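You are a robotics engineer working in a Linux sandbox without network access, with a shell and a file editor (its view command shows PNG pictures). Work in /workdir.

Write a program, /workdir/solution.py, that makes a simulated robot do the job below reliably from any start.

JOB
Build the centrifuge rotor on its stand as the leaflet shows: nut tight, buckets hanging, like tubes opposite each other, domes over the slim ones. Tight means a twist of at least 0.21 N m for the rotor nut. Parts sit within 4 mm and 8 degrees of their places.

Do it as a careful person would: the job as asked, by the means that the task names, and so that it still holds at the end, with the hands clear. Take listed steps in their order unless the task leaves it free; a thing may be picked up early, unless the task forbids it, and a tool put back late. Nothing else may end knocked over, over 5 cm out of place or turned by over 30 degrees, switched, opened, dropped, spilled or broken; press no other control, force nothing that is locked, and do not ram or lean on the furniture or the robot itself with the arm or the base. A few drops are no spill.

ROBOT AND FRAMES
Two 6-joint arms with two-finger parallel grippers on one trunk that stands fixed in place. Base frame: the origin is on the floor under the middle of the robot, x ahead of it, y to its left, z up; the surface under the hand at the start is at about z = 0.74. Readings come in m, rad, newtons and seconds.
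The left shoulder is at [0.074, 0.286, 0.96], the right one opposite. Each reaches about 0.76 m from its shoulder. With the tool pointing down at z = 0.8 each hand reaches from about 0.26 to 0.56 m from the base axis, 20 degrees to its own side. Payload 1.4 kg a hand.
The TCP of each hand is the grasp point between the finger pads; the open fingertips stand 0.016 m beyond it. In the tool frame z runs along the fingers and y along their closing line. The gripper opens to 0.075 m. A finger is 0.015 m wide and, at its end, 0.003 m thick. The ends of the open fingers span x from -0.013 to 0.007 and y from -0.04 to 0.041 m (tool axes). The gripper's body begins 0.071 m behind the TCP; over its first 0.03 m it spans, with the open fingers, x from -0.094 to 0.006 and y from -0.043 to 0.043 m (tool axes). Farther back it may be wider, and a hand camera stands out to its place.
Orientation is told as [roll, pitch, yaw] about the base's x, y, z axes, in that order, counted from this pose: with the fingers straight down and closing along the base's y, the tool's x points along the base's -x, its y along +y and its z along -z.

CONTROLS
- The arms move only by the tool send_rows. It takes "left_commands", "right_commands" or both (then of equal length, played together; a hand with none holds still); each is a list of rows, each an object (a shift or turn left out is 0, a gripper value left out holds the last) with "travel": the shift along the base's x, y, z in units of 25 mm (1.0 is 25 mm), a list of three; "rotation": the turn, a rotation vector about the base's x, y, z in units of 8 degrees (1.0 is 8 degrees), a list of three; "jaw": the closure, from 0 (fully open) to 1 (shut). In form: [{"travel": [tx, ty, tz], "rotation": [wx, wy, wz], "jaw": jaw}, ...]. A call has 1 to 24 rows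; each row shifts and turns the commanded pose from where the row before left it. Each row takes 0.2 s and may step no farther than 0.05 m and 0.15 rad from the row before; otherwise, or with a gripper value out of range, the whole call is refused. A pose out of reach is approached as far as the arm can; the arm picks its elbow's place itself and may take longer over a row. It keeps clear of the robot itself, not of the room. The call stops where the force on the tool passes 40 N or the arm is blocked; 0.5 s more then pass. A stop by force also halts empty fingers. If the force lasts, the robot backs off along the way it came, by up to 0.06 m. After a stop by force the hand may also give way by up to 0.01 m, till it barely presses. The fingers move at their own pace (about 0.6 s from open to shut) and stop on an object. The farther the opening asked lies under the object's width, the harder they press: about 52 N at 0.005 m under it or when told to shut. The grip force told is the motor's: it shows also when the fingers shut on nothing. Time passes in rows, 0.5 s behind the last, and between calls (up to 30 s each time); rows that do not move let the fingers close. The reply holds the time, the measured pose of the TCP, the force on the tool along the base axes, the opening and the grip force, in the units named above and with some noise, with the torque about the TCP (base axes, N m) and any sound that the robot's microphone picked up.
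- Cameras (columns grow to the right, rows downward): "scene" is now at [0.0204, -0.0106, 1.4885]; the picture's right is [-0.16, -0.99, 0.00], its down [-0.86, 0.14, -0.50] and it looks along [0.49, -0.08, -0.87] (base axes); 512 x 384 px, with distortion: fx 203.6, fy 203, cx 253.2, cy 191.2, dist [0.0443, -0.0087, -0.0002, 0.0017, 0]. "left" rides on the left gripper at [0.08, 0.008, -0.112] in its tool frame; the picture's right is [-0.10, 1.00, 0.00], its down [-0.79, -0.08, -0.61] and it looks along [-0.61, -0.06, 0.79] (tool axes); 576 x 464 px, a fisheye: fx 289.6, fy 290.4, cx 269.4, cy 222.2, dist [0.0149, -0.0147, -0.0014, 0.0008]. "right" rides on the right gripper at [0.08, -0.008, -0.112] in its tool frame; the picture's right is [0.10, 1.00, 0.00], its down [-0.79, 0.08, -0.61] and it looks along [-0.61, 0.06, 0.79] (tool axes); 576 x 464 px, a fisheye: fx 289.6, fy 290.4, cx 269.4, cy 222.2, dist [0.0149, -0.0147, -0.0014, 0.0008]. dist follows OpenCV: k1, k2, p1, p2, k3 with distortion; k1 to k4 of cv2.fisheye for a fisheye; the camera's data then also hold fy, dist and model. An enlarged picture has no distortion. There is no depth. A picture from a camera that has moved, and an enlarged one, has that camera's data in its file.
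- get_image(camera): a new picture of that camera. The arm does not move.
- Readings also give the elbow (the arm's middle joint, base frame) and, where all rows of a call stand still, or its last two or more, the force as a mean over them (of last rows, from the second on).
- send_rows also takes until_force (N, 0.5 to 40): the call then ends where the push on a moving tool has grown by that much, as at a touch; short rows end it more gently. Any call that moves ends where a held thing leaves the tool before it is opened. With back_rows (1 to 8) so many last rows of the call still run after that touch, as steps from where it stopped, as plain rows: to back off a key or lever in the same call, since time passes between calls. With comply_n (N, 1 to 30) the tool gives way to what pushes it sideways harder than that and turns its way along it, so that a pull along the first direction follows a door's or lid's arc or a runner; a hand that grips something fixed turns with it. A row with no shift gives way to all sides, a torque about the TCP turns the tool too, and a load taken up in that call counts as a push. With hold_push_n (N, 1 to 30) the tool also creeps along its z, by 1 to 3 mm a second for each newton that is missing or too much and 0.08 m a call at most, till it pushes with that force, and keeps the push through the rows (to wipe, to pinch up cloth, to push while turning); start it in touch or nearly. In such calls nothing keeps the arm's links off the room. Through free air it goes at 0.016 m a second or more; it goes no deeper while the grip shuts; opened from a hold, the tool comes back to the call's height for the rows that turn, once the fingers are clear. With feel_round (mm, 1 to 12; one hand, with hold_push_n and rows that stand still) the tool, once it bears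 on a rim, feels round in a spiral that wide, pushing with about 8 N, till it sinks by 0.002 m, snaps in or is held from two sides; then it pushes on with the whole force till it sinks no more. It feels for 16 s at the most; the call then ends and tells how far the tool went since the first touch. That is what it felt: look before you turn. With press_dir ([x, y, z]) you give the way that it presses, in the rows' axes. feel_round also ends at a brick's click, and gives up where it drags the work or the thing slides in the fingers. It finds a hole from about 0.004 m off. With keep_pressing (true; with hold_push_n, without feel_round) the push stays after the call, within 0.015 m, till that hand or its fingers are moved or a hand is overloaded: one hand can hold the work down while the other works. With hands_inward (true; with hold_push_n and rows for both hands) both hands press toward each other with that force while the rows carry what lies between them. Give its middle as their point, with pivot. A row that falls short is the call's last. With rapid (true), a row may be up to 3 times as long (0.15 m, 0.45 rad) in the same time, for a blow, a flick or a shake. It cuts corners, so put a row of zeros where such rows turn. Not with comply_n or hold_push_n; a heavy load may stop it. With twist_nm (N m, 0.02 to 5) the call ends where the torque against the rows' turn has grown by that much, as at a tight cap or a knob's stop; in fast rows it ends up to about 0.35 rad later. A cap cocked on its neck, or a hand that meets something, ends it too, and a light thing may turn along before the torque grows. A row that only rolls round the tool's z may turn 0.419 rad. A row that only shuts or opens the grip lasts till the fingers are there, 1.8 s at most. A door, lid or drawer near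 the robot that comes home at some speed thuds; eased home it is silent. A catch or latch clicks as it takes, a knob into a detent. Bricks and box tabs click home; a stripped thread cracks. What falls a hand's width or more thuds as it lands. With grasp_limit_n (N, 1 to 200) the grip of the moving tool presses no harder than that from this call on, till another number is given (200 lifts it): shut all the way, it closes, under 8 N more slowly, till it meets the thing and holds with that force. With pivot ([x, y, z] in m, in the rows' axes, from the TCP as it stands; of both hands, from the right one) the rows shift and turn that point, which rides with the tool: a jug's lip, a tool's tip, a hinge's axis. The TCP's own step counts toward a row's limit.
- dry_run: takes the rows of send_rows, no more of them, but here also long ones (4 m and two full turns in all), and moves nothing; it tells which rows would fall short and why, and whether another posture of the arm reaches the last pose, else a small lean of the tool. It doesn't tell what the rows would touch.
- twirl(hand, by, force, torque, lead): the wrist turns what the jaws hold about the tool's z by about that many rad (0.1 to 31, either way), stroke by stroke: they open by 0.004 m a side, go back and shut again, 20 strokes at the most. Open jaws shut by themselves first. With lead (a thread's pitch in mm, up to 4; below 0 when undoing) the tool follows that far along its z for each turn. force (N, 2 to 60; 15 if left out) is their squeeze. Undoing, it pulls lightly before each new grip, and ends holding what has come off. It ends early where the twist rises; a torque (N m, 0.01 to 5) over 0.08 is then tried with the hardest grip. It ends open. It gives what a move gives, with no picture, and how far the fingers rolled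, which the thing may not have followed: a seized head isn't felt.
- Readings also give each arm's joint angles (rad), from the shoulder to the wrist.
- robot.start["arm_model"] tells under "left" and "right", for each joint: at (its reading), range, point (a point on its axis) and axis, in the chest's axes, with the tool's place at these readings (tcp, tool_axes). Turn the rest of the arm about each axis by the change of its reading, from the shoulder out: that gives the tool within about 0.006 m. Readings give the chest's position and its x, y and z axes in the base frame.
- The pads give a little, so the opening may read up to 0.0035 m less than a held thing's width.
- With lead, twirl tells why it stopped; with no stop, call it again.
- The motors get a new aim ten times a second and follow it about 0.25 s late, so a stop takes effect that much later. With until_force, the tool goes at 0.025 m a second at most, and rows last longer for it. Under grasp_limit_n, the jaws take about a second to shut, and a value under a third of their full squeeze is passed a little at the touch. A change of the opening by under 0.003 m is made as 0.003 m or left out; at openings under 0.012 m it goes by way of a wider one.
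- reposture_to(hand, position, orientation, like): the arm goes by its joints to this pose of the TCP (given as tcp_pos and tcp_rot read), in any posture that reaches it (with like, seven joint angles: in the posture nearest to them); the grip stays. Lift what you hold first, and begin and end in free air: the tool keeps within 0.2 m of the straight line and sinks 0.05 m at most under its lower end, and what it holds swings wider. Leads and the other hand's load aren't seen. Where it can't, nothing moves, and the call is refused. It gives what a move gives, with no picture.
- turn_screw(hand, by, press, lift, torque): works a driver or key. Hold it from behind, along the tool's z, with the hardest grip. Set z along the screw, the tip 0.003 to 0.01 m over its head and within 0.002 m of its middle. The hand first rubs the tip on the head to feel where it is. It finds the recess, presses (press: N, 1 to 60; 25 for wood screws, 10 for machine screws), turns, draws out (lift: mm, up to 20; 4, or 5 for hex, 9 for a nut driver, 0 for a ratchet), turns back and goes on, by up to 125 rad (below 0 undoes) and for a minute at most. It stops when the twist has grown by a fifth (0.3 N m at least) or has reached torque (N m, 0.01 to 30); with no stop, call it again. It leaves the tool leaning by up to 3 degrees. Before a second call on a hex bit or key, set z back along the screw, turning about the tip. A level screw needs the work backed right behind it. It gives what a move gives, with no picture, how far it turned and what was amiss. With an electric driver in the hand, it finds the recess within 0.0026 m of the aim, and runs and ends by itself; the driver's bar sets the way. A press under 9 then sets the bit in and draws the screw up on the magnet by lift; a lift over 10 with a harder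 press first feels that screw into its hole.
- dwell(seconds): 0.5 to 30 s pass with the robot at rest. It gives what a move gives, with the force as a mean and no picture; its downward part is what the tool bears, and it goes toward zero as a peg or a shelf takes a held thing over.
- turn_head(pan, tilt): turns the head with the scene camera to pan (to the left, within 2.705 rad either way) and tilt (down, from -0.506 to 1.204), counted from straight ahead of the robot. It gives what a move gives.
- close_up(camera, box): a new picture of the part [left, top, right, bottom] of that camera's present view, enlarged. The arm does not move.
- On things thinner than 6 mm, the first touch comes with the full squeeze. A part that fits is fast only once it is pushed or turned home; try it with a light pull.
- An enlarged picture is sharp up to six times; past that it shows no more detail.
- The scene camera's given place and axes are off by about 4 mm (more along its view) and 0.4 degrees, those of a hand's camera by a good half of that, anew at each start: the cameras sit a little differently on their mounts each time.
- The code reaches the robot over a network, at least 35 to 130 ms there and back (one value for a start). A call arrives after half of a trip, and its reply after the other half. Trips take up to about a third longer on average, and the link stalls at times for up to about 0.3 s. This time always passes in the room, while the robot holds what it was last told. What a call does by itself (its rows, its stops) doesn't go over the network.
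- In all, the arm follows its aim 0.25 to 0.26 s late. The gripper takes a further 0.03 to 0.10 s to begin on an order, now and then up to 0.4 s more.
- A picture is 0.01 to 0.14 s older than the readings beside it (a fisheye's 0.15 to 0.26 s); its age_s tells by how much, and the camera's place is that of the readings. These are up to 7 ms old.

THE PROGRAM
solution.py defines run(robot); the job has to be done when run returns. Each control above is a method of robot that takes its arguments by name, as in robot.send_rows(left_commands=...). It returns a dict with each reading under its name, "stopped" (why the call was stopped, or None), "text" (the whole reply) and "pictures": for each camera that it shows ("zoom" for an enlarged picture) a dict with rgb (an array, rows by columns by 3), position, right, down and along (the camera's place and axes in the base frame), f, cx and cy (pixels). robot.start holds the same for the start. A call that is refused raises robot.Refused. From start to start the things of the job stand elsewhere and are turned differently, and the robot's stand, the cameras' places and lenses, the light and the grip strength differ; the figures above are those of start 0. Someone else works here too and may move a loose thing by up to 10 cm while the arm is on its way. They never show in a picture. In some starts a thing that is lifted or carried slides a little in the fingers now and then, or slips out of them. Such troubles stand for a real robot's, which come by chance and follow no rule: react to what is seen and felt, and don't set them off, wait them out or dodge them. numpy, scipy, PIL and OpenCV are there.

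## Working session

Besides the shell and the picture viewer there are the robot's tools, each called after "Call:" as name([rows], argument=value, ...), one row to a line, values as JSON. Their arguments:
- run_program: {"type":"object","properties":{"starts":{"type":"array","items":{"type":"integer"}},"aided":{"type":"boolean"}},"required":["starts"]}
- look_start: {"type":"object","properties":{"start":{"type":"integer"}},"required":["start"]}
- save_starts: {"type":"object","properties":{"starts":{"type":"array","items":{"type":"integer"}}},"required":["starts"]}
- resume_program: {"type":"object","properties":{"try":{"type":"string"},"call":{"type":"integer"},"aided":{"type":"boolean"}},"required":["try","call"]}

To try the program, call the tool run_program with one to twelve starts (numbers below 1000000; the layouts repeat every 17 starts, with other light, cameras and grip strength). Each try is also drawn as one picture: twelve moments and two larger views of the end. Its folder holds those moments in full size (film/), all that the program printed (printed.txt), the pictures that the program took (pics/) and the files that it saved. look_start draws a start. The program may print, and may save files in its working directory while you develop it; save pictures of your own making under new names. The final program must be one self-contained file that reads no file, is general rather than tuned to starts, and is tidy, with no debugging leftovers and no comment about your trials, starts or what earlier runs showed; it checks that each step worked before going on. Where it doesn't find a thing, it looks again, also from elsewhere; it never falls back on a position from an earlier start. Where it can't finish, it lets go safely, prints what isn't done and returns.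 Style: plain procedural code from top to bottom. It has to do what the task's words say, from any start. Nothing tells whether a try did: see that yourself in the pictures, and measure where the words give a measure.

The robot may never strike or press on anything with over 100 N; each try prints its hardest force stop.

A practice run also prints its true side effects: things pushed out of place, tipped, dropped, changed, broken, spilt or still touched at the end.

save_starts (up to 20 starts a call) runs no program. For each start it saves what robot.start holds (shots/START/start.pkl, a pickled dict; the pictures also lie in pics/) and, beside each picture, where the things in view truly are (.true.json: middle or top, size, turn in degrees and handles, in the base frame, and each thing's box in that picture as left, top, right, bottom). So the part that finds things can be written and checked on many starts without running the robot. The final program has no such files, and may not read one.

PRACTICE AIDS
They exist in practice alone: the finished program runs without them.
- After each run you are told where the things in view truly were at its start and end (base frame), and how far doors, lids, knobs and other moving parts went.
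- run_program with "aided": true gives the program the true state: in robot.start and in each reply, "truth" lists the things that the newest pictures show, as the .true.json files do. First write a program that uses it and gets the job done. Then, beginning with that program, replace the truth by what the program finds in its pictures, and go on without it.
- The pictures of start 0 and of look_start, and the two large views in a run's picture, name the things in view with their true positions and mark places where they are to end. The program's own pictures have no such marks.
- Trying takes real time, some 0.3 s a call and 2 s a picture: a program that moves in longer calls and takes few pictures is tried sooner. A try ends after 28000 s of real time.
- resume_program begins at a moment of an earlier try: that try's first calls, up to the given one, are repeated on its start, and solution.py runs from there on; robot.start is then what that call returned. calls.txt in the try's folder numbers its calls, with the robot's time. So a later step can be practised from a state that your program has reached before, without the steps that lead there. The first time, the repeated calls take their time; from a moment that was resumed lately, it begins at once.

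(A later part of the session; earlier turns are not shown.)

```bash
cd /workdir; cat src/d_motion.py src/e_plan.py
```

```text
# ---------------------------------------------------------------- keeping clear

def columns(skip=()):
    """Everything that stands, as upright columns: x, y, radius, top."""
    found = list(world['rack'].values())
    for thing in world['things']:
        if not thing['hand'] and not any(thing is other for other in skip):
            found += [[*thing['pose'][:2, 3], radius, thing['pose'][2, 3] + top] for radius, _, top in thing['walls']]
            for low, high in thing['boxes']:
                middle = placed(thing['pose'], (low + high)[None] / 2)[0]
                found.append([*middle[:2], np.linalg.norm((high - low)[:2]) / 2, thing['pose'][2, 3] + high[2]])
    return np.array(found + [[0, 0, 9, TABLE]])


def hand_points(gap):
    """Points on the underside of the fingers (first array) and of the rest of the hand, in the tool frame."""
    half = gap / MM / 2
    fingers = [[x, sign * y, z] for z, far, thickness in FINGER for sign in (1, -1)
               for x, y in ((6, half), (6, half + thickness), (min(far - 3, 1.7 * far), half + thickness / 3))]
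    body = [[x, y, -68] for x in (-94, -44, 6) for y in (-50, 0, 50)] + [[x, 0, -115] for x in (30, 55)]
    camera = [[87 + x, y, -121 + z] for x, z in ((16, 0), (0, 16), (-16, 0), (0, -16)) for y in (-20, 0, 20)]
    return np.array(fingers) * MM, np.array(body + camera) * MM


def gaps(points, solids):
    """How far each point lies beside each column and above it."""
    beside = np.hypot(points[..., None, 0] - solids[:, 0], points[..., None, 1] - solids[:, 1]) - solids[:, 2]
    return beside, points[..., None, 2] - solids[:, 3]


def clearance(poses, gap, skip=()):
    """How far the hand stays from other things and the trunk at each pose. The fingers' height is known best."""
    solids = np.vstack([columns(skip), [0, 0, 0.16, 2]])
    least = []
    for points, trust in zip(hand_points(gap), (5, 1)):
        beside, above = gaps(placed(poses, points), solids)
        least.append(np.maximum(beside, trust * above).min((-1, -2)))
    return np.minimum(*least)


def held_by(side):
    return next((thing for thing in world['things'] if thing['hand'] == side and thing['kind'] != 'fingers'), None)


def lift_needed(side, poses):
    """How much higher each pose must be for the hand and its load to pass well over everything."""
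    points, load = np.vstack(hand_points(0.075)), held_by(side)
    radii = np.zeros(len(points))
    if load:
        points, radii = np.vstack([points, load['pose'][:3, 3]]), np.r_[radii, load['radius']]
    beside, above = gaps(placed(poses, points), columns())
    return np.where(beside - radii[:, None] < 0.03, OVERHEAD - above, 0).max((-1, -2)).clip(0)


# ---------------------------------------------------------------- moving

def command(side, steps, jaw=None, **options):
    """Sends twists as rows. Returns why the robot stopped, or None."""
    rows = [dict(travel=(step[:3] / 0.025).tolist(), rotation=(step[3:] / (8 * DEG)).tolist()) for step in steps]
    if jaw is not None:
        rows[0]['jaw'] = jaw
    for first in range(0, len(rows), 24):
        note(world['robot'].send_rows(**{side + '_commands': rows[first:first + 24]}, **options))
        stop = world['reply']['stopped'] or ('out of reach' if 'out of reach' in world['reply']['text'] else None)
        if stop:
            break
    return stop


def follow(side, poses, pace=0.03, jaw=None, rest=3, **options):
    """Moves the tool through true poses in straight legs of at most pace metres a row, and lets it come to rest."""
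    readings = [world['reading'][side]] + [reading_for(side, pose) for pose in poses]
    steps = []
    for start, goal in zip(readings, readings[1:]):
        leg = twist_between(start, goal)
        count = int(max(np.linalg.norm(leg[:3]) / pace, np.linalg.norm(leg[3:]) / 0.14)) + 1
        steps += [leg / count] * count
    return command(side, steps + [np.zeros(6)] * rest, jaw, **options)


def miss(side, goal):
    """How far the tool is from a pose, counting a degree as 1.5 mm."""
    error = twist_between(tool_now(side), goal)
    return np.linalg.norm(np.r_[error[:3], error[3:] * 1.5 * MM / DEG])


def settle(side, goal, within=1 * MM, tries=4, pace=0.02):
    """Moves straight to a pose and works off what the soft joints leave over."""
    for _ in range(tries):
        if miss(side, goal) < within or follow(side, [goal], pace):
            break
    return miss(side, goal) < 3 * within


def rise(side, goal):
    """Goes straight up to a pose; a load first takes up some of the way."""
    for _ in range(3):
        if goal[2, 3] - tool_now(side)[2, 3] < 6 * MM or follow(side, [goal]):
            break
    return goal[2, 3] - tool_now(side)[2, 3] < 12 * MM


def travel(side, goal, gap=None):
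    """Goes up, over everything that is in the way, and to the goal or as far above it as clears its neighbours.

    Empty fingers open to the gap on the way.
    """
    start = tool_now(side)
    leg = twist_between(start, goal)
    count = int(max(np.linalg.norm(leg[:2]) / 0.033, np.linalg.norm(leg[3:]) / 0.11)) + 2
    shares = np.linspace(0, 1, count + 1)
    poses = np.array([nudged(start, leg * share) for share in shares - 0.08 * np.sin(2 * np.pi * shares)])
    needed = poses[:, 2, 3] + lift_needed(side, poses)
    heights = [min(needed[:k + 2].max(), needed[max(k - 1, 0):].max()) for k in range(count + 1)]
    path = [raised(pose, height - pose[2, 3]) for pose, height in zip(poses, heights)]
    jaw = None if gap is None or held_by(side) else jaw_for(gap)
    return rise(side, path[0]) and not follow(side, path[1:], 0.048, jaw)


def jaw_for(gap):
    return float(np.clip(1 - gap / 0.075, 0, 1))


def open_to(side, gap):
    command(side, [np.zeros(6)], jaw_for(gap))


def shut(side, force):
    command(side, [np.zeros(6)], 1.0, grasp_limit_n=force)


def park(side):
    pose = frame([0.26, 0.45 * SIGN[side], 1.02], tool_axes(0.15, 0))
    if miss(side, pose) > 0.04:
        travel(side, pose, 0.075)


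def take_turn(side):
    """Sends the other arm out of the way."""
    park('left' if side == 'right' else 'right')


# ---------------------------------------------------------------- choosing a grip

# Per part: its width at the grip and the fingertips' height over its foot (mm), and the squeeze (N).
GRIPS = {'yoke': (42, 19.5, 200), 'nut': (31, 4.5, 30), 'bucket': (50, 77.5, 40), 'dome': (51, 38, 20),
         'yellow adapter': (42.8, 81, 30), 'blue adapter': (42.8, 81, 30), 'slim tube': (21.6, 103, 20), 'wide tube': (34.6, 103, 20)}
TILTS = np.arange(8, 62, 4) * DEG
HEADINGS = np.arange(-150, 151, 5) * DEG


def make_seat(kind, support, over, offset, entry, release=1, turn=0):
    """Where a part belongs, in mm: upright, at an offset from a point on the axis of its support.

    The part first meets the support at the entry's height over the seat, and is let go at the release's.
    """
    return dict(kind=kind, support=support, over=over, offset=np.array(offset, float), entry=entry, release=release, turn=turn)


def seat_pose(seat):
    yaw = yaw_of(seat['support']['pose']) + seat['turn']
    return frame(point_on(seat['support'], seat['over']) + turned(yaw) @ seat['offset'] * MM, turned(yaw))


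def table_seat(thing, spot):
    """A seat for a loose part at a spot on the table or in the rack."""
    stand, yaw = of_kind('stand')[0], yaw_of(thing['pose'])
    offset = (spot - point_on(stand, 0)) @ turned(yaw) / MM
    return make_seat(thing['kind'], stand, 0, offset, 60 if thing['kind'].endswith('tube') else 4, 0, yaw - yaw_of(stand['pose']))


def gap_for(kind):
    return (GRIPS[kind][0] + 15) * MM


def grip_pose(kind, foot, tilt, heading):
    """The fingers' pose round a part that stands upright on this foot point."""
    axes = tool_axes(tilt, heading)
    tip = foot + np.multiply.outer(GRIPS[kind][1] * MM + 5 * MM * np.sin(tilt), UP)
    return frame(tip - axes @ [1 * MM, 0, 16 * MM], axes)


def all_grips(kind, foot):
    return grip_pose(kind, foot, *(grid.ravel() for grid in np.meshgrid(TILTS, HEADINGS, indexing='ij')))


def outward(side, point):
    return np.arctan2(point[1] - 0.3 * SIGN[side], point[0] - 0.06)


def distance_from(side, pose):
    return np.hypot(pose[0, 3] - 0.06, pose[1, 3] - 0.3 * SIGN[side])


def grip_room(side, kind, foot, lift, skip):
    """For each tilt and heading: 1 where the hand has ample reach and room, from the grip up to the lift; 0 at the limit."""
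    poses, usual = all_grips(kind, foot), grip_pose(kind, foot, 0.6, outward(side, foot))
    offset = twist_between(usual, reading_for(side, usual))
    readings = frame(poses[:, :3, 3] + offset[:3], rotation(offset[3:]) @ poses[:, :3, :3])
    room = np.minimum(posture(side, readings)[2], posture(side, raised(readings, lift))[2]) / 0.3
    some = room > -0.3
    room[some] = np.minimum(room[some], clearance(poses[some], gap_for(kind), skip) / 0.015)
    return np.minimum(room, 1).reshape(len(TILTS), -1)


def grip_scores(side, kind, foot, lift, skip):
    """The room, less a little for an unusual tilt or heading."""
    return grip_room(side, kind, foot, lift, skip) - 0.08 * (HEADINGS - outward(side, foot)) ** 2 - 0.25 * abs(TILTS[:, None] - 0.4)


def view_blocked(side, thing):
    """For each tilt and heading: whether other things hide a thing's top from the hand that comes down on it."""
    eyes = (raised(all_grips(thing['kind'], thing['pose'][:3, 3]), 0.02) @ world['mount'][side])[:, None, :3, 3]
    top = point_on(thing, 1000 * thing['height'])
    beside, above = gaps(top + (eyes - top) * np.linspace(0.2, 1, 6)[:, None], columns([thing]))
    return (np.maximum(beside, above) < 4 * MM).any((1, 2)).reshape(len(TILTS), -1)


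def take_scores(side, thing):
    foot, near = thing['pose'][:3, 3], columns([thing])
    near = near[np.linalg.norm(near[:, :2] - foot[:2], axis=1) - near[:, 2] < thing['radius'] + 0.04]
    lift = max(near[:, 3].max() + 0.015 - foot[2], 0.04)
    return grip_scores(side, thing['kind'], foot, lift, [thing]) - 0.35 * view_blocked(side, thing)


def plan_grip(side, thing, seat):
    """The tilt and the headings for taking a thing and for setting it into its seat that leave the most room."""
    goal, take = seat_pose(seat), take_scores(side, thing)
    put = grip_scores(side, thing['kind'], goal[:3, 3] + (seat['release'] + 1) * MM * UP, (seat['entry'] + 15) * MM, [thing])
    turn = HEADINGS - HEADINGS[:, None]
    score = np.minimum(take[:, :, None], put[:, None]) + 0.2 * (take[:, :, None] + put[:, None]) - 9 * (abs(turn) > 2.8)
    if thing['period']:
        score -= 9 * (abs(wrapped(turn - yaw_of(goal) + yaw_of(thing['pose']), thing['period'])) > 2.6 * DEG)
    tilt, first, second = np.unravel_index(score.argmax(), score.shape)
    return dict(side=side, thing=thing, seat=seat, score=score.max(), tilt=TILTS[tilt], take=HEADINGS[first], put=HEADINGS[second])


def plan_move(thing, seat):
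    """A plan for the nearer arm, or for the other one if that has more room."""
    near, far = sorted(SIGN, key=lambda side: distance_from(side, thing['pose']))
    plan = plan_grip(near, thing, seat)
    return plan if plan['score'] > 0.3 else max(plan, plan_grip(far, thing, seat), key=lambda plan: plan['score'])


def urgency(plan):
    """Far seats and far parts come first, so that the hand need not pass over the near ones."""
    far = 3 * distance_from(plan['side'], seat_pose(plan['seat'])) + distance_from(plan['side'], plan['thing']['pose'])
    return min(plan['score'], 0.8) + 0.1 * plan['score'] + far
```

```bash
cd /workdir; cat src/f_steps.py src/z_run.py
```

```text
# ---------------------------------------------------------------- finding the parts

# Where a hand goes to look over the table: x, y to its own side, z, tilt, heading to its own side.
LOOKOUTS = [(0.31, 0.28, 1.04, 0.25, 0), (0.33, 0.12, 1.02, 0.3, -0.5), (0.40, 0.27, 1.04, 0.6, 0),
            (0.28, 0.27, 0.99, 0.05, 0), (0.33, 0.44, 1.03, 0.3, -0.3), (0.40, 0.15, 1.03, 0.5, 0.4)]


class Unfinished(Exception):
    """The job cannot be taken further."""


def loose(thing):
    return not thing['hand'] and not thing['mounted']


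def review(side):
    """Looks over the table: drops the loose things that are not where they were, and adds those that are new."""
    picture = look(side)
    eye = viewpoint(picture)[1][:3, 3]
    near = [thing for thing in world['things'] if loose(thing) and np.linalg.norm(point_on(thing, 50) - eye) < 0.45]
    doubtful = [thing for thing, edges in in_view(picture, near) if missed(thing) and len(edges) > 0.4 * len(thing['edges'])]
    for thing in doubtful:
        look_at(side, thing, (6, 0.2, 0.1, 3 * thing['keyed']))
        if missed(thing):
            forget(thing)
    discover(look(side) if doubtful else picture)
    for thing in [thing for thing in world['things'] if seen(thing) and loose(thing)]:
        if thing['kind'].endswith('tube'):
            world['rack'][thing['slot'].start] = [*thing['pose'][:2, 3], 0.038, TABLE + 0.063]
        if thing['period'] and not thing['keyed'] and np.linalg.norm(point_on(thing, 70) - eye) < 0.55:
            enlarged = look(side, point_on(thing, 70), 0.08)
            if seen(thing):
                find_turn(enlarged, thing)
                fit(enlarged, [thing])


def ready(kind):
    return [thing for thing in of_kind(kind) if thing['keyed'] or not thing['period']]


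def search(kinds, sides):
    """Looks from one place after another till all things of these kinds are known."""
    for x, y, z, tilt, heading in LOOKOUTS:
        for side in sides:
            if all(len(ready(kind)) == COUNTS[kind] for kind in kinds):
                return
            take_turn(side)
            travel(side, frame([x, y * SIGN[side], z], tool_axes(tilt, heading * SIGN[side])), 0.075)
            review(side)


def find_stand(sides):
    search(['stand'], sides)
    if not ready('stand'):
        raise Unfinished('the stand was not found')
    return ready('stand')[0]


# ---------------------------------------------------------------- taking a part

def holds(side, kind):
    return -5 < opening(side) / MM - GRIPS[kind][0] < 2


def close_in(side, thing, tilt, heading, heights):
    """Brings the open fingers down round a thing, looking at it from each height (mm). False if it is not there."""
    def goal(height):
        pose = grip_pose(thing['kind'], point_on(thing, 1000 * thing['height']) - thing['height'] * UP, tilt, heading)
        return raised(pose, height * MM) @ np.linalg.inv(world['fingers'][side]['pose'])

    for height in heights:
        settle(side, goal(height), tries=1)
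        look_at(side, thing, (4, 0.5, 0.5, 2 * thing['keyed']))
        if missed(thing):
            return False
    return settle(side, goal(0), 1.2 * MM)


def grasp(side, thing):
    """Shuts the fingers on a thing and tracks it in the hand from here on."""
    shut(side, GRIPS[thing['kind']][2])
    if not holds(side, thing['kind']):
        open_to(side, gap_for(thing['kind']))
        return False
    set_pose(thing, np.linalg.inv(tool_now(side)) @ thing['pose'], (1.5, 1.5, 1.5, 2 * thing['keyed']), side)
    thing['mounted'] = False
    return True


def back_off(side, height=0.04):
    follow(side, [raised(tool_now(side), height)], 0.02)


def take(plan):
    side, thing, tilt, heading = (plan[key] for key in ('side', 'thing', 'tilt', 'take'))
    depth = thing['height'] / MM - GRIPS[thing['kind']][1]
    take_turn(side)
    arrived = travel(side, raised(grip_pose(thing['kind'], thing['pose'][:3, 3], tilt, heading), (depth + 45) * MM), gap_for(thing['kind']))
    review(side)
    if not arrived or not known(thing) or not known(plan['seat']['support']):
        return False
    if take_scores(side, thing)[TILTS == tilt, HEADINGS == heading][0] < min(plan['score'] / 1.4 - 0.35, 0.2):
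        return False
    if close_in(side, thing, tilt, heading, (depth + 12, 2)):
        plan['home'] = table_seat(thing, thing['pose'][:3, 3])
        if grasp(side, thing):
            world['carrying'] = plan
            return True
    back_off(side, (depth + 40) * MM)
    forget(thing)
    return False


# ---------------------------------------------------------------- setting a part in

def carry_pose(plan, height):
    """The tool's pose that has the held part upright and this high (mm) over its seat."""
    thing, goal = plan['thing'], seat_pose(plan['seat'])
    back = np.linalg.inv(thing['pose'])
    yaw = plan['put'] - np.arctan2(-back[0, 1], back[1, 1])
    if thing['period']:
        yaw -= wrapped(yaw - yaw_of(goal), thing['period'])
    return frame(goal[:3, 3] + height * MM * UP, turned(yaw)) @ back


def off_seat(thing, seat, height=0):
    """How far a part is from its seat: sideways at this height over its foot and upward (mm), and its lean (degrees)."""
    foot, goal = point_on(thing, 0), seat_pose(seat)[:3, 3]
    lean = np.arccos(min((point_on(thing, 1000) - foot)[2], 1))
    return np.linalg.norm((point_on(thing, height) - goal)[:2]) / MM, (foot - goal)[2] / MM, lean / DEG


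def look_at_joint(plan):
    """Looks at the held part and its support together. False if one of them is not where it should be."""
    side, thing, seat = plan['side'], plan['thing'], plan['seat']
    doubt(thing, (0.7, 0.7, 1, thing['keyed']))
    top, low = point_on(thing, 1000 * thing['height']), seat_pose(seat)[:3, 3] + (seat['entry'] - 30) * MM * UP
    picture = look(side, (top + low) / 2, max(np.linalg.norm(top - low) / 2 + 0.025, 0.075, 1.15 * thing['radius']))
    look_again(picture, thing, (5, 6, 6, 4 * thing['keyed']))
    look_again(picture, seat['support'], (4, 1, 1, 2 * seat['support']['keyed']))
    if thing['pins'] and seen(thing):
        find_turn(picture, thing, slack=0)
        fit(picture, [thing])
    return seen(thing) and not missed(seat['support'])


def line_up(plan):
    """Brings the held part to just over the mouth of its seat."""
    side, thing, seat = plan['side'], plan['thing'], plan['seat']

    def there(height, tolerance):
        sideways, up, lean = off_seat(thing, seat)
        return sideways < tolerance and lean < 1.5 * tolerance and -3 < up - height < 5

    first = max(off_seat(thing, seat)[1] - seat['entry'] - 10, 16)
    for step, (height, tolerance) in enumerate(((first, 3), (8, 0.9), (5, 1), (5, 1.4), (5, 1.8), (5, 2.2))):
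        for _ in range(4):
            if there(seat['entry'] + height, tolerance) or follow(side, [carry_pose(plan, seat['entry'] + height)], 0.02):
                break
        if not holds(side, thing['kind']):
            return False
        if look_at_joint(plan) and step and there(seat['entry'] + height, tolerance + 0.3):
            return True
    return False


def wiggle(side, twist):
    """Circles and twists a little, so that a part that bears on a rim slides off it into the hole."""
    angles = np.arange(17) * np.pi / 4
    radii = 5 * MM * np.sin(angles / 4).clip(0) ** 0.7
    path = np.c_[radii * np.cos(angles), radii * np.sin(angles), np.zeros((17, 3)), twist * np.sin(angles / 2)]
    return command(side, list(np.diff(path, axis=0)) + [np.zeros(6)] * 3)


def lower(plan):
    """Lowers the held part into its seat; past the mouth the seat guides it. False if something holds it up."""
    side, thing, seat = plan['side'], plan['thing'], plan['seat']
    behind, wiggled_at = 0, np.inf
    while (height := off_seat(thing, seat)[1]) > seat['release'] + 1.5:
        step = min(height - seat['release'], 8 if height > seat['entry'] - 10 or height < 14 else min(height - 12, 24))
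        guided = height < seat['entry'] and off_seat(thing, seat)[0] < 2
        if follow(side, [raised(tool_now(side), -step * MM) if guided else carry_pose(plan, height - step)], 0.008):
            return False
        behind = max(behind + 0.75 * step - height + off_seat(thing, seat)[1], 0)
        if behind > 7:
            if wiggled_at - height < 4 or wiggle(side, 7 * DEG * thing['keyed']):
                return height < seat['release'] + 3
            behind, wiggled_at = 2, height
    return True


def sits(thing, seat):
    sideways, up, lean = off_seat(thing, seat, 700 * thing['height'])
    return not missed(thing) and sideways < 4 and abs(up) < 3.5 and lean < 6


def let_go(side, thing, seat):
    """Opens the fingers, draws back and sees whether the part then sits in its seat."""
    yaw = yaw_of(tool_now(side) @ thing['pose'])
    open_to(side, gap_for(thing['kind']))
    set_pose(thing, frame(seat_pose(seat)[:3, 3], turned(yaw)), (1.5, 2, 1.5, 2 * thing['keyed']))
    for height in (0.04, 0.03):
        back_off(side, height)
        look_at(side, thing, (5, 8, 8, 4 * thing['keyed']))
        if sits(thing, seat):
            return True
    return False


def put_back(plan):
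    """Sets the held part down where it was taken from."""
    plan = dict(plan, seat=plan['home'], put=plan['take'])
    travel(plan['side'], carry_pose(plan, plan['seat']['entry'] + 25))
    line_up(plan)
    lower(plan)
    if not let_go(plan['side'], plan['thing'], plan['seat']):
        forget(plan['thing'])


def set_in(plan):
    """Carries the held part to its seat. False if it was lost on the way, did not go in or does not sit there."""
    side, thing, seat = plan['side'], plan['thing'], plan['seat']
    for _ in range(4):
        arrived = travel(side, carry_pose(plan, seat['entry'] + 25))
        if arrived and holds(side, thing['kind']) and line_up(plan) and lower(plan):
            look_at_joint(plan)
            if holds(side, thing['kind']) and off_seat(thing, seat)[1] < seat['release'] + 3.5:
                return let_go(side, thing, seat)
        if not holds(side, thing['kind']):
            forget(thing)
            return False
        if missed(seat['support']) and loose(seat['support']):
            forget(seat['support'])
            review(side)
            seat['support'] = find_stand([side])
    put_back(plan)
    return False


def filled(seat):
    return any(np.linalg.norm(thing['pose'][:3, 3] - seat_pose(seat)[:3, 3]) < 0.03 for thing in of_kind(seat['kind'], True))


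def fill(seats, sides):
    """Puts a part of the right kind into each of the seats."""
    for _ in range(len(seats) + 6):
        empty = [seat for seat in seats if not filled(seat)]
        if not empty:
            return
        search({seat['kind'] for seat in empty}, sides)
        if not known(empty[0]['support']):
            empty[0]['support'] = find_stand(sides)
        plans = [plan_move(thing, seat) for seat in empty for thing in ready(seat['kind']) if loose(thing)]
        if not plans:
            raise Unfinished(f"a {empty[0]['kind']} was not found")
        plan = max(plans, key=urgency)
        if take(plan):
            plan['thing']['mounted'] = set_in(plan)
    if not all(map(filled, seats)):
        raise Unfinished(f"a {seats[0]['kind']} could not be put into its place")


# ---------------------------------------------------------------- making room

def room_beside_rotor(places):
    """How far places on the table lie from where the yoke's arms and the buckets will be."""
    ends = placed(of_kind('stand')[0]['pose'], np.array(QUARTERS)[:, :, 0] * 0.072)
    return np.linalg.norm(places[..., None, :2] - ends[:, :2], axis=-1).min(-1) - 0.044


def free_seat(thing):
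    """A spot on the table, between other loose parts, that has much room round it and is not far from the thing."""
    stand, = of_kind('stand')
    parts = np.array([other['pose'][:3, 3] for other in world['things'] if loose(other) and other is not stand])
    spots = np.vstack([(share * parts + (1 - share) * parts[:, None]).reshape(-1, 3) for share in (0, 0.2, 0.35, 0.5)])
    room = np.minimum(gaps(spots, columns([thing])[:-1])[0].min(1), room_beside_rotor(spots) - 0.015)
    effort = 0.05 * np.linalg.norm(spots - point_on(thing, 0), axis=1) + (spots[:, 0] - 0.5).clip(0)
    return table_seat(thing, np.r_[spots[np.argmax(np.minimum(room, 0.07) - effort), :2], point_on(thing, 0)[2]])


def make_room():
    """Moves the loose parts aside that stand where the rotor will reach."""
    for _ in range(4):
        find_stand(['left', 'right'])
        close = [thing for thing in world['things'] if loose(thing) and thing['kind'] in ('yellow adapter', 'blue adapter', 'dome', 'bucket')
                 and room_beside_rotor(thing['pose'][:3, 3]) < thing['radius'] + 6 * MM]
        if not close:
            return
        plan = plan_move(close[0], free_seat(close[0]))
        if take(plan):
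            set_in(plan)


# ---------------------------------------------------------------- the nut

def plan_strokes(nut):
    """The arm and tilt that allow the longest strokes about the nut, and the headings of a clockwise stroke."""
    options = []
    for side in SIGN:
        room = grip_room(side, 'nut', point_on(nut, 0), 0.01, [nut] + of_kind('yoke') + of_kind('stand'))
        for tilt, row in zip(TILTS, room):
            for run in np.split(np.arange(len(row)), np.flatnonzero(np.diff(row > 0.4)) + 1):
                if row[run[0]] > 0.4:
                    headings = HEADINGS[run[max(len(run) - 27, 0) // 2:][:27]]
                    options.append((np.ptp(headings) - 2 * abs(tilt - 0.45), side, tilt, headings))
    if not options:
        raise Unfinished('no hand can turn the nut')
    _, side, tilt, headings = max(options, key=lambda option: option[0])
    return side, tilt, np.linspace(headings[-1], headings[0], int(np.ptp(headings) / 0.13) + 2)


def grip_nut(side, nut, tilt, headings, force):
    """Swings the open fingers back round the nut to the start of a stroke and shuts them."""
    foot = point_on(of_kind('yoke')[0], 30)
    foot[2] = max(point_on(nut, 1)[2], foot[2] + 3 * MM)
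    poses = grip_pose('nut', foot, tilt, headings) @ np.linalg.inv(world['fingers'][side]['pose'])
    follow(side, poses[np.argmin([miss(side, pose) for pose in poses])::-1])
    if not settle(side, poses[0], 1.8 * MM, tries=3):
        return False
    shut(side, force)
    return holds(side, 'nut')


def about_stud(side, angles):
    """The tool's present pose turned clockwise about the stud by each angle, and a little lower."""
    axis = point_on(of_kind('yoke')[0], 30)
    return frame(axis - np.outer(angles, UP) * 0.4 * MM, turned(-angles)) @ frame(-axis) @ tool_now(side)


def tighten(side, sweep):
    """Turns on in small steps till the torque has risen enough. Returns the torque."""
    torques = [0]
    for pose in about_stud(side, np.arange(3 * DEG, sweep, 3 * DEG)):
        if follow(side, [pose], rest=4):
            break
        torques.append(world['reply'][side + '_torque'][2])
        if min(torques[-2:]) > TIGHT or torques[-1] > TIGHT + 0.12:
            break
    return torques[-1]


def screw_down(nut):
    """Runs the nut down stroke by stroke, and tightens it once it lies on the hub."""
    yoke, = of_kind('yoke')
    side, tilt, headings = plan_strokes(nut)
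    middle = headings[len(headings) // 2]
    take_turn(side)
    travel(side, raised(grip_pose('nut', point_on(nut, 0), tilt, middle), 0.05), gap_for('nut'))
    if not close_in(side, nut, tilt, middle, (25, 6)):
        raise Unfinished('the nut is not on its stud')
    stopped, torque = False, 0
    for _ in range(int(60 / np.ptp(headings))):
        last = stopped and (point_on(nut, 0) - point_on(yoke, 30))[2] < 1.5 * MM
        if grip_nut(side, nut, tilt, headings, 200 if last else 20):
            if last:
                torque = tighten(side, np.ptp(headings))
            else:
                stopped = follow(side, about_stud(side, headings[0] - headings[1:]), rest=0, twist_nm=0.25 if stopped else 0.14)
        open_to(side, 0.042)
        doubt(nut, (0.3, 0.5, 0.5, 0))
        doubt(yoke, (0.2, 0.1, 0.1, 0.3))
        look(side, point_on(nut, 5), 0.06)
        if torque > TIGHT:
            back_off(side)
            print(f'The nut is tightened with {torque:.2f} N m.')
            return
    raise Unfinished('the nut does not get tight')


# ---------------------------------------------------------------- the job

def begin(robot):
    start = robot.start
    world.update(robot=robot, things=[], rack={}, carrying=None, reading={}, bias={side: np.zeros(3) for side in SIGN},
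                 errors=np.zeros(2 * ARM_SIZE), cov=block_diag(*map(arm_covariance, SIGN)))
    note(start)
    world['lens'] = {side: dict(start['pictures'][side], rgb=None, size=np.array(start['pictures'][side]['rgb'].shape[1::-1])) for side in SIGN}
    world['looked from'] = {side: world['reading'][side] for side in SIGN}
    world['mount'] = {side: np.linalg.inv(world['reading'][side]) @ camera_pose(start['pictures'][side]) for side in SIGN}
    world['fingers'] = {side: add_thing('fingers', np.eye(4), (2, 2, 0.2, 0.2), side) for side in SIGN}


def survey():
    search([kind for kind in COUNTS if kind not in ('stand', 'yoke', 'bucket')], ['right'])
    search(['stand', 'yoke', 'bucket'], ['left'])


def mount_yoke():
    make_room()
    fill([make_seat('yoke', find_stand(['left', 'right']), 85, [0, 0, 0], entry=44)], ['left', 'right'])
    of_kind('stand')[0]['mounted'] = True


def fasten_nut():
    fill([make_seat('nut', of_kind('yoke')[0], 37, [0, 0, 0], entry=7, release=0)], ['right', 'left'])
    screw_down(of_kind('nut')[0])


def hang_buckets():
    make_room()
    fill([make_seat('bucket', of_kind('yoke')[0], 12, [75, 0, -67.3], entry=73, turn=k * np.pi / 2) for k in range(4)], ['left', 'right'])


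def insert_adapters():
    """Like adapters go into opposite buckets; the pair that is harder to reach gets no domes later."""
    middle = of_kind('yoke')[0]['pose'][:2, 3]
    buckets = sorted(of_kind('bucket'), key=lambda bucket: np.arctan2(*(bucket['pose'][:2, 3] - middle)))
    farthest = np.argmax([distance_from('right', bucket['pose']) for bucket in buckets])
    kinds = ['blue adapter', 'yellow adapter']
    fill([make_seat(kinds[(k - farthest) % 2], bucket, 88, [0, 0, -82.7], entry=83, release=4)
          for k, bucket in enumerate(buckets)], ['right', 'left'])


def insert_tubes():
    fill([make_seat(kind, adapter, 95, [0, 0, -88.9], entry=89)
          for kind, holder in (('wide tube', 'blue adapter'), ('slim tube', 'yellow adapter')) for adapter in of_kind(holder)], ['right', 'left'])


def put_on_domes():
    buckets = [min(of_kind('bucket'), key=lambda bucket: np.linalg.norm(bucket['pose'][:3, 3] - tube['pose'][:3, 3]))
               for tube in of_kind('slim tube')]
    fill([make_seat('dome', bucket, 88, [0, 0, -10], entry=10) for bucket in buckets], ['right', 'left'])


STEPS = [(survey, 'finding the parts'), (mount_yoke, 'the yoke'), (fasten_nut, 'the nut'), (hang_buckets, 'the buckets'),
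         (insert_adapters, 'the adapters'), (insert_tubes, 'the tubes'), (put_on_domes, 'the domes')]


def clear_hands():
    """Puts back what a hand still holds, and moves both hands away from the work."""
    for side in SIGN:
        if held_by(side):
            put_back(world['carrying'])
        elif opening(side) < 0.07:
            open_to(side, opening(side) + 0.012)
    for side in SIGN:
        park(side)


def run(robot):
    begin(robot)
    for number, (step, _) in enumerate(STEPS):
        try:
            step()
        except (Unfinished, robot.Refused) as trouble:
            print(f'Stopped: {trouble}. Not done:', ', '.join(name for _, name in STEPS[number:]) + '.')
            break
    else:
        print('The rotor is built.')
    clear_hands()
```

```bash
cd /workdir; cat solution.py tools/hook.py tools/dev.py tools/build.py tools/stats.py; ls tools runs
```

```text
import sys; sys.path.insert(0,'/workdir/tools')
from hook import *
import resource,traceback
def run(robot):
    install(robot)
    try:
        for step,_ in M.STEPS:
            checkpoint(); log('#### '+step.__name__); step()
        print('DONE')
    except Exception as e:
        log(traceback.format_exc()); print('FAIL',step.__name__,repr(e))
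    checkpoint(); M.clear_hands(); compare(); log('rss %d cpu %.0f'%(resource.getrusage(0).ru_maxrss/1024,time.process_time()))
"""dev wrapper: logs, overlays, checkpoints"""
from dev import *
import os
cv2.setNumThreads(1)
D=dict(n=0,looks=0,truth=None,verbose=True)
class Spy:
    def __init__(s,robot): s.r=robot; s.start=robot.start; s.Refused=robot.Refused
    def __getattr__(s,name):
        f=getattr(s.r,name)
        def g(**k):
            r=f(**k); D['n']+=1
            if r.get('truth') is not None and r.get('pictures'): D['truth']=r['truth']
            if name=='send_rows':
                h='left' if 'left_commands' in k else 'right'; rows=k[h+'_commands']; M.note(r)
                pickle.dump((D['n'],h,k,{a:b for a,b in r.items() if a not in('pictures','truth')},(M.held_by(h) or {}).get('kind')),open('moves.pkl','ab'))
                tr=np.sum([q['travel'] for q in rows],0)*25; ro=np.sum([q['rotation'] for q in rows],0)*8
                log('  c%d t%.0f %s n%d d%s r%s -> %s F%s T%s w%.1f %s %s'%(D['n'],r['t'],h[0],len(rows),f1(tr),f1(ro),f1(M.tool_now(h)[:3,3]*1e3),f1(r[h+'_contact_force']),f2(r[h+'_torque']),r[h+'_grip_width']*1e3,r['stopped'] or '',' '.join(l for l in r['text'].split('\n') if not(l.startswith(('t:','left_','right_','chest','head')) or 'joints allow' in l))))
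            return r
        return g
def f1(v): return '['+' '.join('%.1f'%x for x in v)+']'
def f2(v): return '['+' '.join('%.2f'%x for x in v)+']'
def log(s):
    with open('log.txt','a') as f: f.write(s+'\n')
def truth_of(t):
    P=M.point_on(t,500*t['height']); c=[q for q in D['truth'] or [] if NAMES.get(q['name'])==t['kind']]
    if not c: return None
    return min(c,key=lambda q:np.linalg.norm(np.array(q['centre'])-P))
def state(t):
    q=truth_of(t); s='%s%d:%s'%(t['kind'][:2],t['slot'].start//6-9,'-' if t['match'] is None else int(t['match']*100))
    return s,q
def install(robot,resume=None):
    spy=Spy(robot)
    if resume:
        M.world.update(pickle.load(open(resume,'rb'))); M.world['robot']=spy; D['n']=M.world['calls']; M.note(robot.start if 'left_tcp_pos' in robot.start else M.world['reply']); [t.update(M.SHAPES[t['kind']]) for t in M.world['things']]
    else: M.begin(spy)
    look=M.look
    def spied(side,*a,**k):
        os.makedirs('lk',exist_ok=True); st=pickle.dumps({k:v for k,v in M.world.items() if k not in('robot','reply')}|{'reply':{k:v for k,v in M.world['reply'].items() if k!='pictures'}})
        t0=time.time(); T0=M.tool_now(side); pic=look(side,*a,**k); pickle.dump((st,side,{k:v for k,v in pic.items() if k not in('smooth','gx','gy','free','fields','side','reading')},D['truth']),open('lk/%d.pkl'%D['n'],'wb'))
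        T=M.viewpoint(pic)[0]
        vis=[t for t in M.world['things'] if t['match'] is not None and t['hand'] in(None,side)]
        log('L%d %s f%d corr%s %s'%(D['n'],side[0],pic['f'],f1(M.twist_between(T0,T)*np.r_[[1e3]*3,[57.3]*3]),' '.join(state(t)[0] for t in vis)))
        h=M.held_by(side)
        if h:
            q=truth_of(h); P=T@h['pose']
            log('     held %s at %s lean%s yaw%.1f inhand%s %s'%(h['kind'],f1(M.point_on(h,500*h['height'])*1e3),f1(P[:2,2]*57.3),np.degrees(M.yaw_of(P)),f1(np.r_[M.placed(h['pose'],np.array([[0,0,h['height']]]))[0]*1e3,np.degrees(np.arctan2(-h['pose'][0,2],-h['pose'][2,2])),h['pose'][1,2]*57.3]),q and (q['centre'],q['yaw'],q['tilt'])))
        os.makedirs('ov',exist_ok=True); cv2.imwrite('ov/%04d.jpg'%D['n'],overlay(pic),[1,88])
        return pic
    M.look=spied
    for name in ('take','set_in'):
        def wrap(f,name):
            def g(plan):
                checkpoint(); log('== %s c%d %s %s score%.2f tilt%d take%d put%d'%(name,D['n'],plan['side'],plan['thing']['kind'],plan['score'],plan['tilt']*57.3,plan['take']*57.3,plan['put']*57.3))
                M.world['plan']=plan; r=f(plan); log('== %s -> %s'%(name,r))
                if name=='set_in': log('   OFF %s %s match %s'%(plan['thing']['kind'],f1(M.off_seat(plan['thing'],plan['seat'],700*plan['thing']['height'])),plan['thing']['match'])); compare([plan['thing'],plan['seat']['support']])
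                return r
            return g
        setattr(M,name,wrap(getattr(M,name),name))
def checkpoint():
    os.makedirs('ck',exist_ok=True); M.world['calls']=D['n']
    pickle.dump({k:v for k,v in M.world.items() if k!='robot'},open('ck/%d.pkl'%D['n'],'wb'))
def compare(things=None):
    for t in things or M.world['things'][2:]:
        q=truth_of(t); P=M.point_on(t,500*t['height'])
        log('   %-14s est %s lean%s yaw %.1f | %s'%(t['kind'],f1(P*1e3),f1(t['pose'][:2,2]*57.3),np.degrees(M.yaw_of(t['pose'])),q and (q['centre'],q['yaw'],q['tilt'],q['foot_top_z'])))
import sys; sys.path.insert(0,'/workdir')
import numpy as np, cv2, pickle, time
import main as M
np.set_printoptions(precision=2,suppress=True,linewidth=200)
NAMES={'rotor stand':'stand','rotor yoke':'yoke','rotor nut':'nut','rotor bucket':'bucket','yellow tube adapter':'yellow adapter','blue tube adapter':'blue adapter','slim spin tube':'slim tube','wide spin tube':'wide tube','aerosol dome':'dome'}
class Fake:
    def __init__(s,start): s.start=start
def truth_things(lists):
    seen={}
    for L in lists:
        for t in L or []:
            if t['name'] in NAMES: seen[(t['name'],tuple(t['centre']))]=t
    return [(NAMES[t['name']],M.frame([t['centre'][0],t['centre'][1],t['foot_top_z'][0]],M.turned(np.radians(t['yaw'])))) for t in seen.values()]
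def overlay(pic,sc=1.0,things=None,mask=True):
    im=np.clip((pic['rgb'][:,:,::-1]/255.)**0.75*255,0,255).astype(np.uint8)
    im=cv2.resize(im,None,fx=sc,fy=sc,interpolation=cv2.INTER_CUBIC)
    if mask:
        cs,_=cv2.findContours(cv2.resize((pic['free']>0.5).astype(np.uint8),None,fx=sc,fy=sc,interpolation=cv2.INTER_NEAREST),cv2.RETR_LIST,cv2.CHAIN_APPROX_SIMPLE); cv2.drawContours(im,cs,-1,(120,60,60),1)
    for t,e in M.in_view(pic,things or M.world['things']):
        u,n,own,_=M.linearised(pic,t,e); k=max(1,.35e-3*np.median(np.linalg.norm(own[:,0,:3],axis=1))); o,f=M.edge_offsets(pic,u,n,1.5*k)
        for q,ok in zip(u,f&(abs(o)<1.5*k)):
            cv2.circle(im,tuple(np.round(((q+.5)*sc-.5)*16).astype(int)),14,(0,255,0) if ok else (255,0,255),-1,cv2.LINE_AA,4)
        if t['match'] is not None: cv2.putText(im,'%d'%(t['match']*100),tuple((u.mean(0)*sc).astype(int)),0,0.45,(0,255,255),1)
    return im
def grid(ims,cols):
    h=max(i.shape[0] for i in ims);w=max(i.shape[1] for i in ims);G=np.zeros((-(-len(ims)//cols)*h,cols*w,3),np.uint8)
    for k,i in enumerate(ims): G[k//cols*h:k//cols*h+i.shape[0],k%cols*w:k%cols*w+i.shape[1]]=i
    return G
def replay(run,n):
    st,side,pic,truth=pickle.load(open('/workdir/runs/%s/lk/%d.pkl'%(run,n),'rb')); M.world.update(pickle.loads(st))
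    for t in M.world['things']: t.update(M.SHAPES[t['kind']])
    pic=M.prepare(side,pic); M.loosen_arm(side,pic['reading']); return pic,truth
def plot(x,y,cols=None,w=800,h=170,title='',line=True):
    im=np.full((h,w,3),255,np.uint8); x=np.asarray(x,float); y=np.asarray(y,float); lo,hi=np.percentile(y,[0.5,99.5]); pad=(hi-lo)*.08+1e-9; lo-=pad; hi+=pad
    X=(40+(x-x.min())/(np.ptp(x)+1e-9)*(w-50)).astype(int); Y=((hi-y)/(hi-lo)*h).astype(int)
    st=10**np.floor(np.log10((hi-lo)/2.5)); st*=(1,2,5)[min(2,int((hi-lo)/st/9))]
    for v in np.arange(np.ceil(lo/st)*st,hi,st):
        yy=int((hi-v)/(hi-lo)*h); cv2.line(im,(38,yy),(w,yy),(225,225,225)); cv2.putText(im,'%.3g'%round(v,6),(0,yy+4),0,.35,(0,0,0))
    if line: cv2.polylines(im,[np.c_[X,Y].astype(np.int32)],False,(200,200,200))
    for k in range(len(X)): cv2.circle(im,(int(X[k]),int(Y[k])),2,(0,0,0) if cols is None else tuple(map(int,cols[k])),-1)
    cv2.putText(im,'%s x:%.3g..%.3g'%(title,x.min(),x.max()),(45,11),0,.4,(0,100,0)); im[-1]=0; return im
import glob
open('/workdir/main.py','w').write(''.join(open(f).read() for f in sorted(glob.glob('/workdir/src/*.py'))).rstrip()+'\n')
import re,sys,glob,os
for run in sorted(sum([glob.glob('/workdir/runs/%s_start*'%r) for r in sys.argv[1:]],[]),key=lambda r:(r[:-len(r.split('start')[-1])],int(r.split('start')[-1]))):
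    if not os.path.exists(run+'/log.txt'): continue
    log=open(run+'/log.txt').read(); out=[]
    for m in re.finditer(r'== (take|set_in) c(\d+) (\w+) (.*?) score(\S+) tilt(\d+)(.*?)(?:== \1 -> (\w+)\n(?:   OFF .*?\[(.*?)\])?|Traceback)',log,re.S):
        what,c,side,kind,score,tilt,body,res,off=m.groups()
        k=''.join(w[0] for w in kind.split())
        if what=='take':
            if res!='True': out.append('TAKE-%s@%s'%(k,c))
            continue
        w=len(re.findall(r' n19 d\[-?0.0 -?0.0 -?0.0\]',body)); L=len(re.findall(r'^L',body,re.M)); st=len(re.findall('stopped',body))
        out.append('%s%s:L%d%s%s%s'%(k,side[0].upper(),L,'w%d'%w if w else '','S%d'%st if st else '','' if res=='True' else '!%s@%s'%(res,c)))
    print(os.path.basename(run),' '.join(out))
runs:
002_start1
003_start0
004_start0
005_start2
006_start0
007_start0
008_start15
008_start2
008_start9
009_start0
010_start0
010_start3
010_start8
011_start0
011_start3
012_start0
013_start0
014_start0
015_start0
016_start0
017_start0
018_start0
019_start0
020_start0
020_start1
020_start2
020_start3
021_start10
021_start11
021_start12
021_start13
021_start14
021_start15
021_start4
021_start5
021_start6
021_start7
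021_start8
021_start9
022_start1
022_start10
022_start15
022_start16
022_start17
022_start19
022_start22
022_start3
022_start31
022_start4
022_start7
022_start8

tools:
__pycache__
build.py
c_all.py
c_pins.py
d_pins.py
dev.py
e1.py
f1.py
g1.py
g2.py
g3.py
geo.py
hook.py
kin.py
layouts.py
lows.py
mont.py
r1.py
stats.py
t_arm.py
t_cal.py
t_col.py
t_dbg.py
t_det.py
t_faint.py
t_finger.py
t_fric.py
t_grp.py
t_inhand.py
t_inhand2.py
t_near.py
t_off.py
t_plan.py
t_time.py
t_track.py
t_turn.py
t_turn2.py
v_pins.py
```

```bash
cd /workdir; cp solution.py tools/wrap_all.py; python tools/build.py; cp main.py solution.py; wc solution.py
```

```text
 1466  8760 69511 solution.py
```

Call:
run_program(starts=[40,43])

```text
start 40: the program ran to its end; ended at 1066 s after 648 calls; force stops 0; side effects: none; picture: runs/023_start40/film.png
truly, at the start (base frame, m): rotor stand middle [0.502, -0.03, 0.804], turned -117.0 degrees; rotor yoke middle [0.362, 0.18, 0.755], turned -88.0 degrees; rotor bucket middle [0.636, 0.356, 0.784], turned -119.0 degrees; blue tube adapter middle [0.453, -0.163, 0.787], turned -67.0 degrees; wide spin tube middle [0.566, -0.221, 0.803], turned -85.0 degrees; rotor bucket middle [0.498, 0.331, 0.784], turned -117.0 degrees; yellow tube adapter middle [0.484, -0.351, 0.787], turned -97.0 degrees; slim spin tube middle [0.571, -0.278, 0.803], turned -85.0 degrees; aerosol dome middle [0.334, -0.129, 0.77], turned -102.0 degrees; rotor bucket middle [0.57, 0.231, 0.784], turned -96.0 degrees; blue tube adapter middle [0.407, -0.469, 0.787], turned -106.0 degrees; wide spin tube middle [0.576, -0.336, 0.803], turned -85.0 degrees; rotor bucket middle [0.55, 0.152, 0.784], turned -100.0 degrees; yellow tube adapter middle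 [0.432, -0.287, 0.787], turned -95.0 degrees; slim spin tube middle [0.581, -0.394, 0.803], turned -85.0 degrees; aerosol dome middle [0.331, -0.282, 0.77], turned -116.0 degrees
truly, at the end (base frame, m): rotor stand middle [0.502, -0.031, 0.804], turned -120.0 degrees; rotor yoke middle [0.502, -0.031, 0.84], turned -121.0 degrees; rotor bucket middle [0.565, -0.07, 0.814], turned 149.0 degrees; blue tube adapter middle [0.542, 0.033, 0.822], turned -88.0 degrees; wide spin tube middle [0.466, -0.095, 0.84], turned -70.0 degrees; rotor bucket middle [0.438, 0.007, 0.814], turned 149.0 degrees; yellow tube adapter middle [0.565, -0.071, 0.822], turned -61.0 degrees; slim spin tube middle [0.439, 0.008, 0.84], turned -45.0 degrees; aerosol dome middle [0.565, -0.071, 0.879], turned -106.0 degrees; rotor bucket middle [0.465, -0.096, 0.814], turned -121.0 degrees; blue tube adapter middle [0.465, -0.095, 0.822], turned -51.0 degrees; wide spin tube middle [0.542, 0.033, 0.84], turned -44.0 degrees; rotor bucket middle [0.541, 0.033, 0.814], turned -121.0 degrees; yellow tube adapter middle [0.439, 0.008, 0.822], turned -55.0 degrees; slim spin tube middle [0.565, -0.071, 0.84], turned -50.0 degrees; aerosol dome middle [0.439, 0.008, 0.879], turned -86.0 degrees
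The nut is tightened with 0.44 N m.
The rotor is built.

start 43: the program ran to its end; ended at 1078 s after 643 calls; force stops 0; side effects: none; picture: runs/023_start43/film.png
truly, at the start (base frame, m): rotor stand middle [0.495, -0.053, 0.804], turned -69.0 degrees; rotor yoke middle [0.403, 0.177, 0.755], turned -91.0 degrees; rotor bucket middle [0.52, 0.343, 0.784], turned -89.0 degrees; blue tube adapter middle [0.447, -0.188, 0.787], turned -81.0 degrees; wide spin tube middle [0.614, -0.246, 0.803], turned -103.0 degrees; rotor bucket middle [0.635, 0.28, 0.784], turned -118.0 degrees; yellow tube adapter middle [0.476, -0.362, 0.787], turned -74.0 degrees; slim spin tube middle [0.601, -0.302, 0.803], turned -103.0 degrees; aerosol dome middle [0.358, -0.133, 0.77], turned -97.0 degrees; rotor bucket middle [0.573, 0.189, 0.784], turned -100.0 degrees; blue tube adapter middle [0.405, -0.467, 0.787], turned -95.0 degrees; wide spin tube middle [0.588, -0.359, 0.803], turned -103.0 degrees; rotor bucket middle [0.601, 0.105, 0.784], turned -80.0 degrees; yellow tube adapter middle [0.469, -0.278, 0.787], turned -107.0 degrees; slim spin tube middle [0.574, -0.415, 0.803], turned -103.0 degrees; aerosol dome middle [0.366, -0.218, 0.77], turned -71.0 degrees
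truly, at the end (base frame, m): rotor stand middle [0.495, -0.053, 0.804], turned -69.0 degrees; rotor yoke middle [0.495, -0.053, 0.84], turned -69.0 degrees; rotor bucket middle [0.468, 0.017, 0.814], turned -69.0 degrees; blue tube adapter middle [0.566, -0.026, 0.822], turned -72.0 degrees; wide spin tube middle [0.566, -0.026, 0.84], turned -78.0 degrees; rotor bucket middle [0.565, -0.026, 0.814], turned -160.0 degrees; yellow tube adapter middle [0.468, 0.017, 0.822], turned -34.0 degrees; slim spin tube middle [0.469, 0.017, 0.84], turned -64.0 degrees; aerosol dome middle [0.468, 0.016, 0.879], turned -90.0 degrees; rotor bucket middle [0.424, -0.078, 0.814], turned -159.0 degrees; blue tube adapter middle [0.425, -0.078, 0.822], turned -37.0 degrees; wide spin tube middle [0.425, -0.077, 0.84], turned -63.0 degrees; rotor bucket middle [0.523, -0.122, 0.814], turned -69.0 degrees; yellow tube adapter middle [0.523, -0.122, 0.822], turned -88.0 degrees; slim spin tube middle [0.523, -0.122, 0.84], turned -69.0 degrees; aerosol dome middle [0.523, -0.122, 0.879], turned -66.0 degrees
The nut is tightened with 0.53 N m.
The rotor is built.
```

View /workdir/runs/023_start40/film.png

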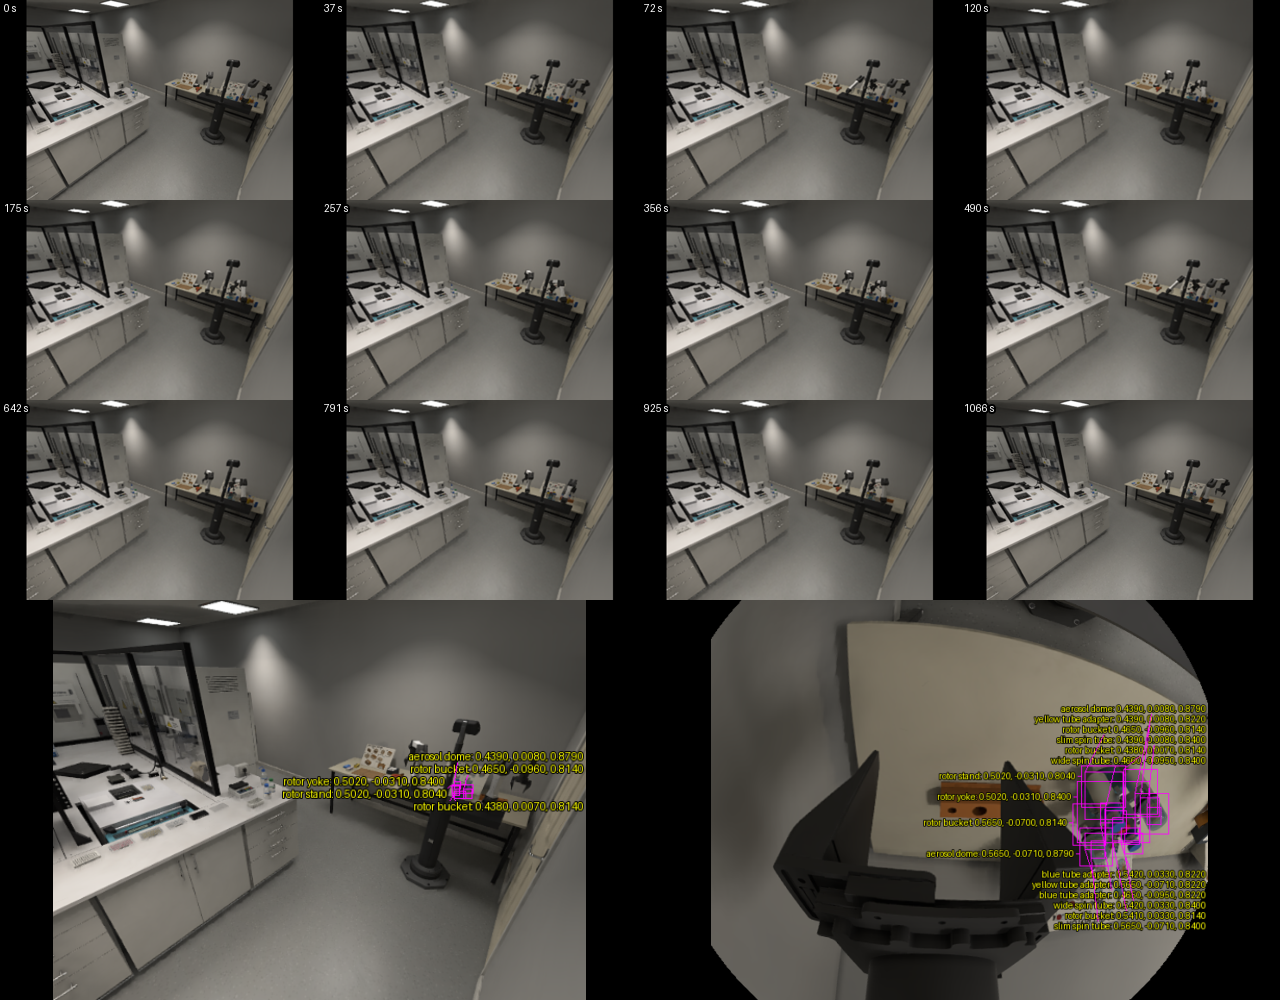

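```bash
cd /workdir; cat tools/layouts.py | head -40; ls runs/023_start40 runs/022_start4 runs/022_start4/lk | head -80
```

```text
import json,glob
for s in range(17):
    d=json.load(open(f'shots/{s}/pics/000_scene.true.json'))
    seen={}
    for c in ['scene','left','right']:
        for t in json.load(open(f'shots/{s}/pics/000_{c}.true.json'))['things']:
            seen[(t['name'],tuple(t['centre']))]=t
    print('start',s)
    for k in sorted(seen):
        t=seen[k]; print('   ',t['name'],t['centre'],t['size'],t['yaw'],t['foot_top_z'])
runs/022_start4:
calls.txt
ck
film
film.png
lk
log.txt
moves.pkl
ov
pics
printed.txt
solution.py

runs/022_start4/lk:
104.pkl
11.pkl
110.pkl
116.pkl
12.pkl
122.pkl
128.pkl
134.pkl
14.pkl
140.pkl
146.pkl
15.pkl
152.pkl
158.pkl
164.pkl
17.pkl
170.pkl
176.pkl
18.pkl
182.pkl
188.pkl
194.pkl
20.pkl
207.pkl
211.pkl
213.pkl
215.pkl
22.pkl
225.pkl
230.pkl
232.pkl
24.pkl
243.pkl
246.pkl
248.pkl
250.pkl
252.pkl
259.pkl
263.pkl
273.pkl
276.pkl
279.pkl
281.pkl
283.pkl
292.pkl
297.pkl
299.pkl
308.pkl
311.pkl
314.pkl
316.pkl
318.pkl
327.pkl
331.pkl
335.pkl
343.pkl
346.pkl
349.pkl
35.pkl
351.pkl
353.pkl
360.pkl
363.pkl
367.pkl
375.pkl
378.pkl
```

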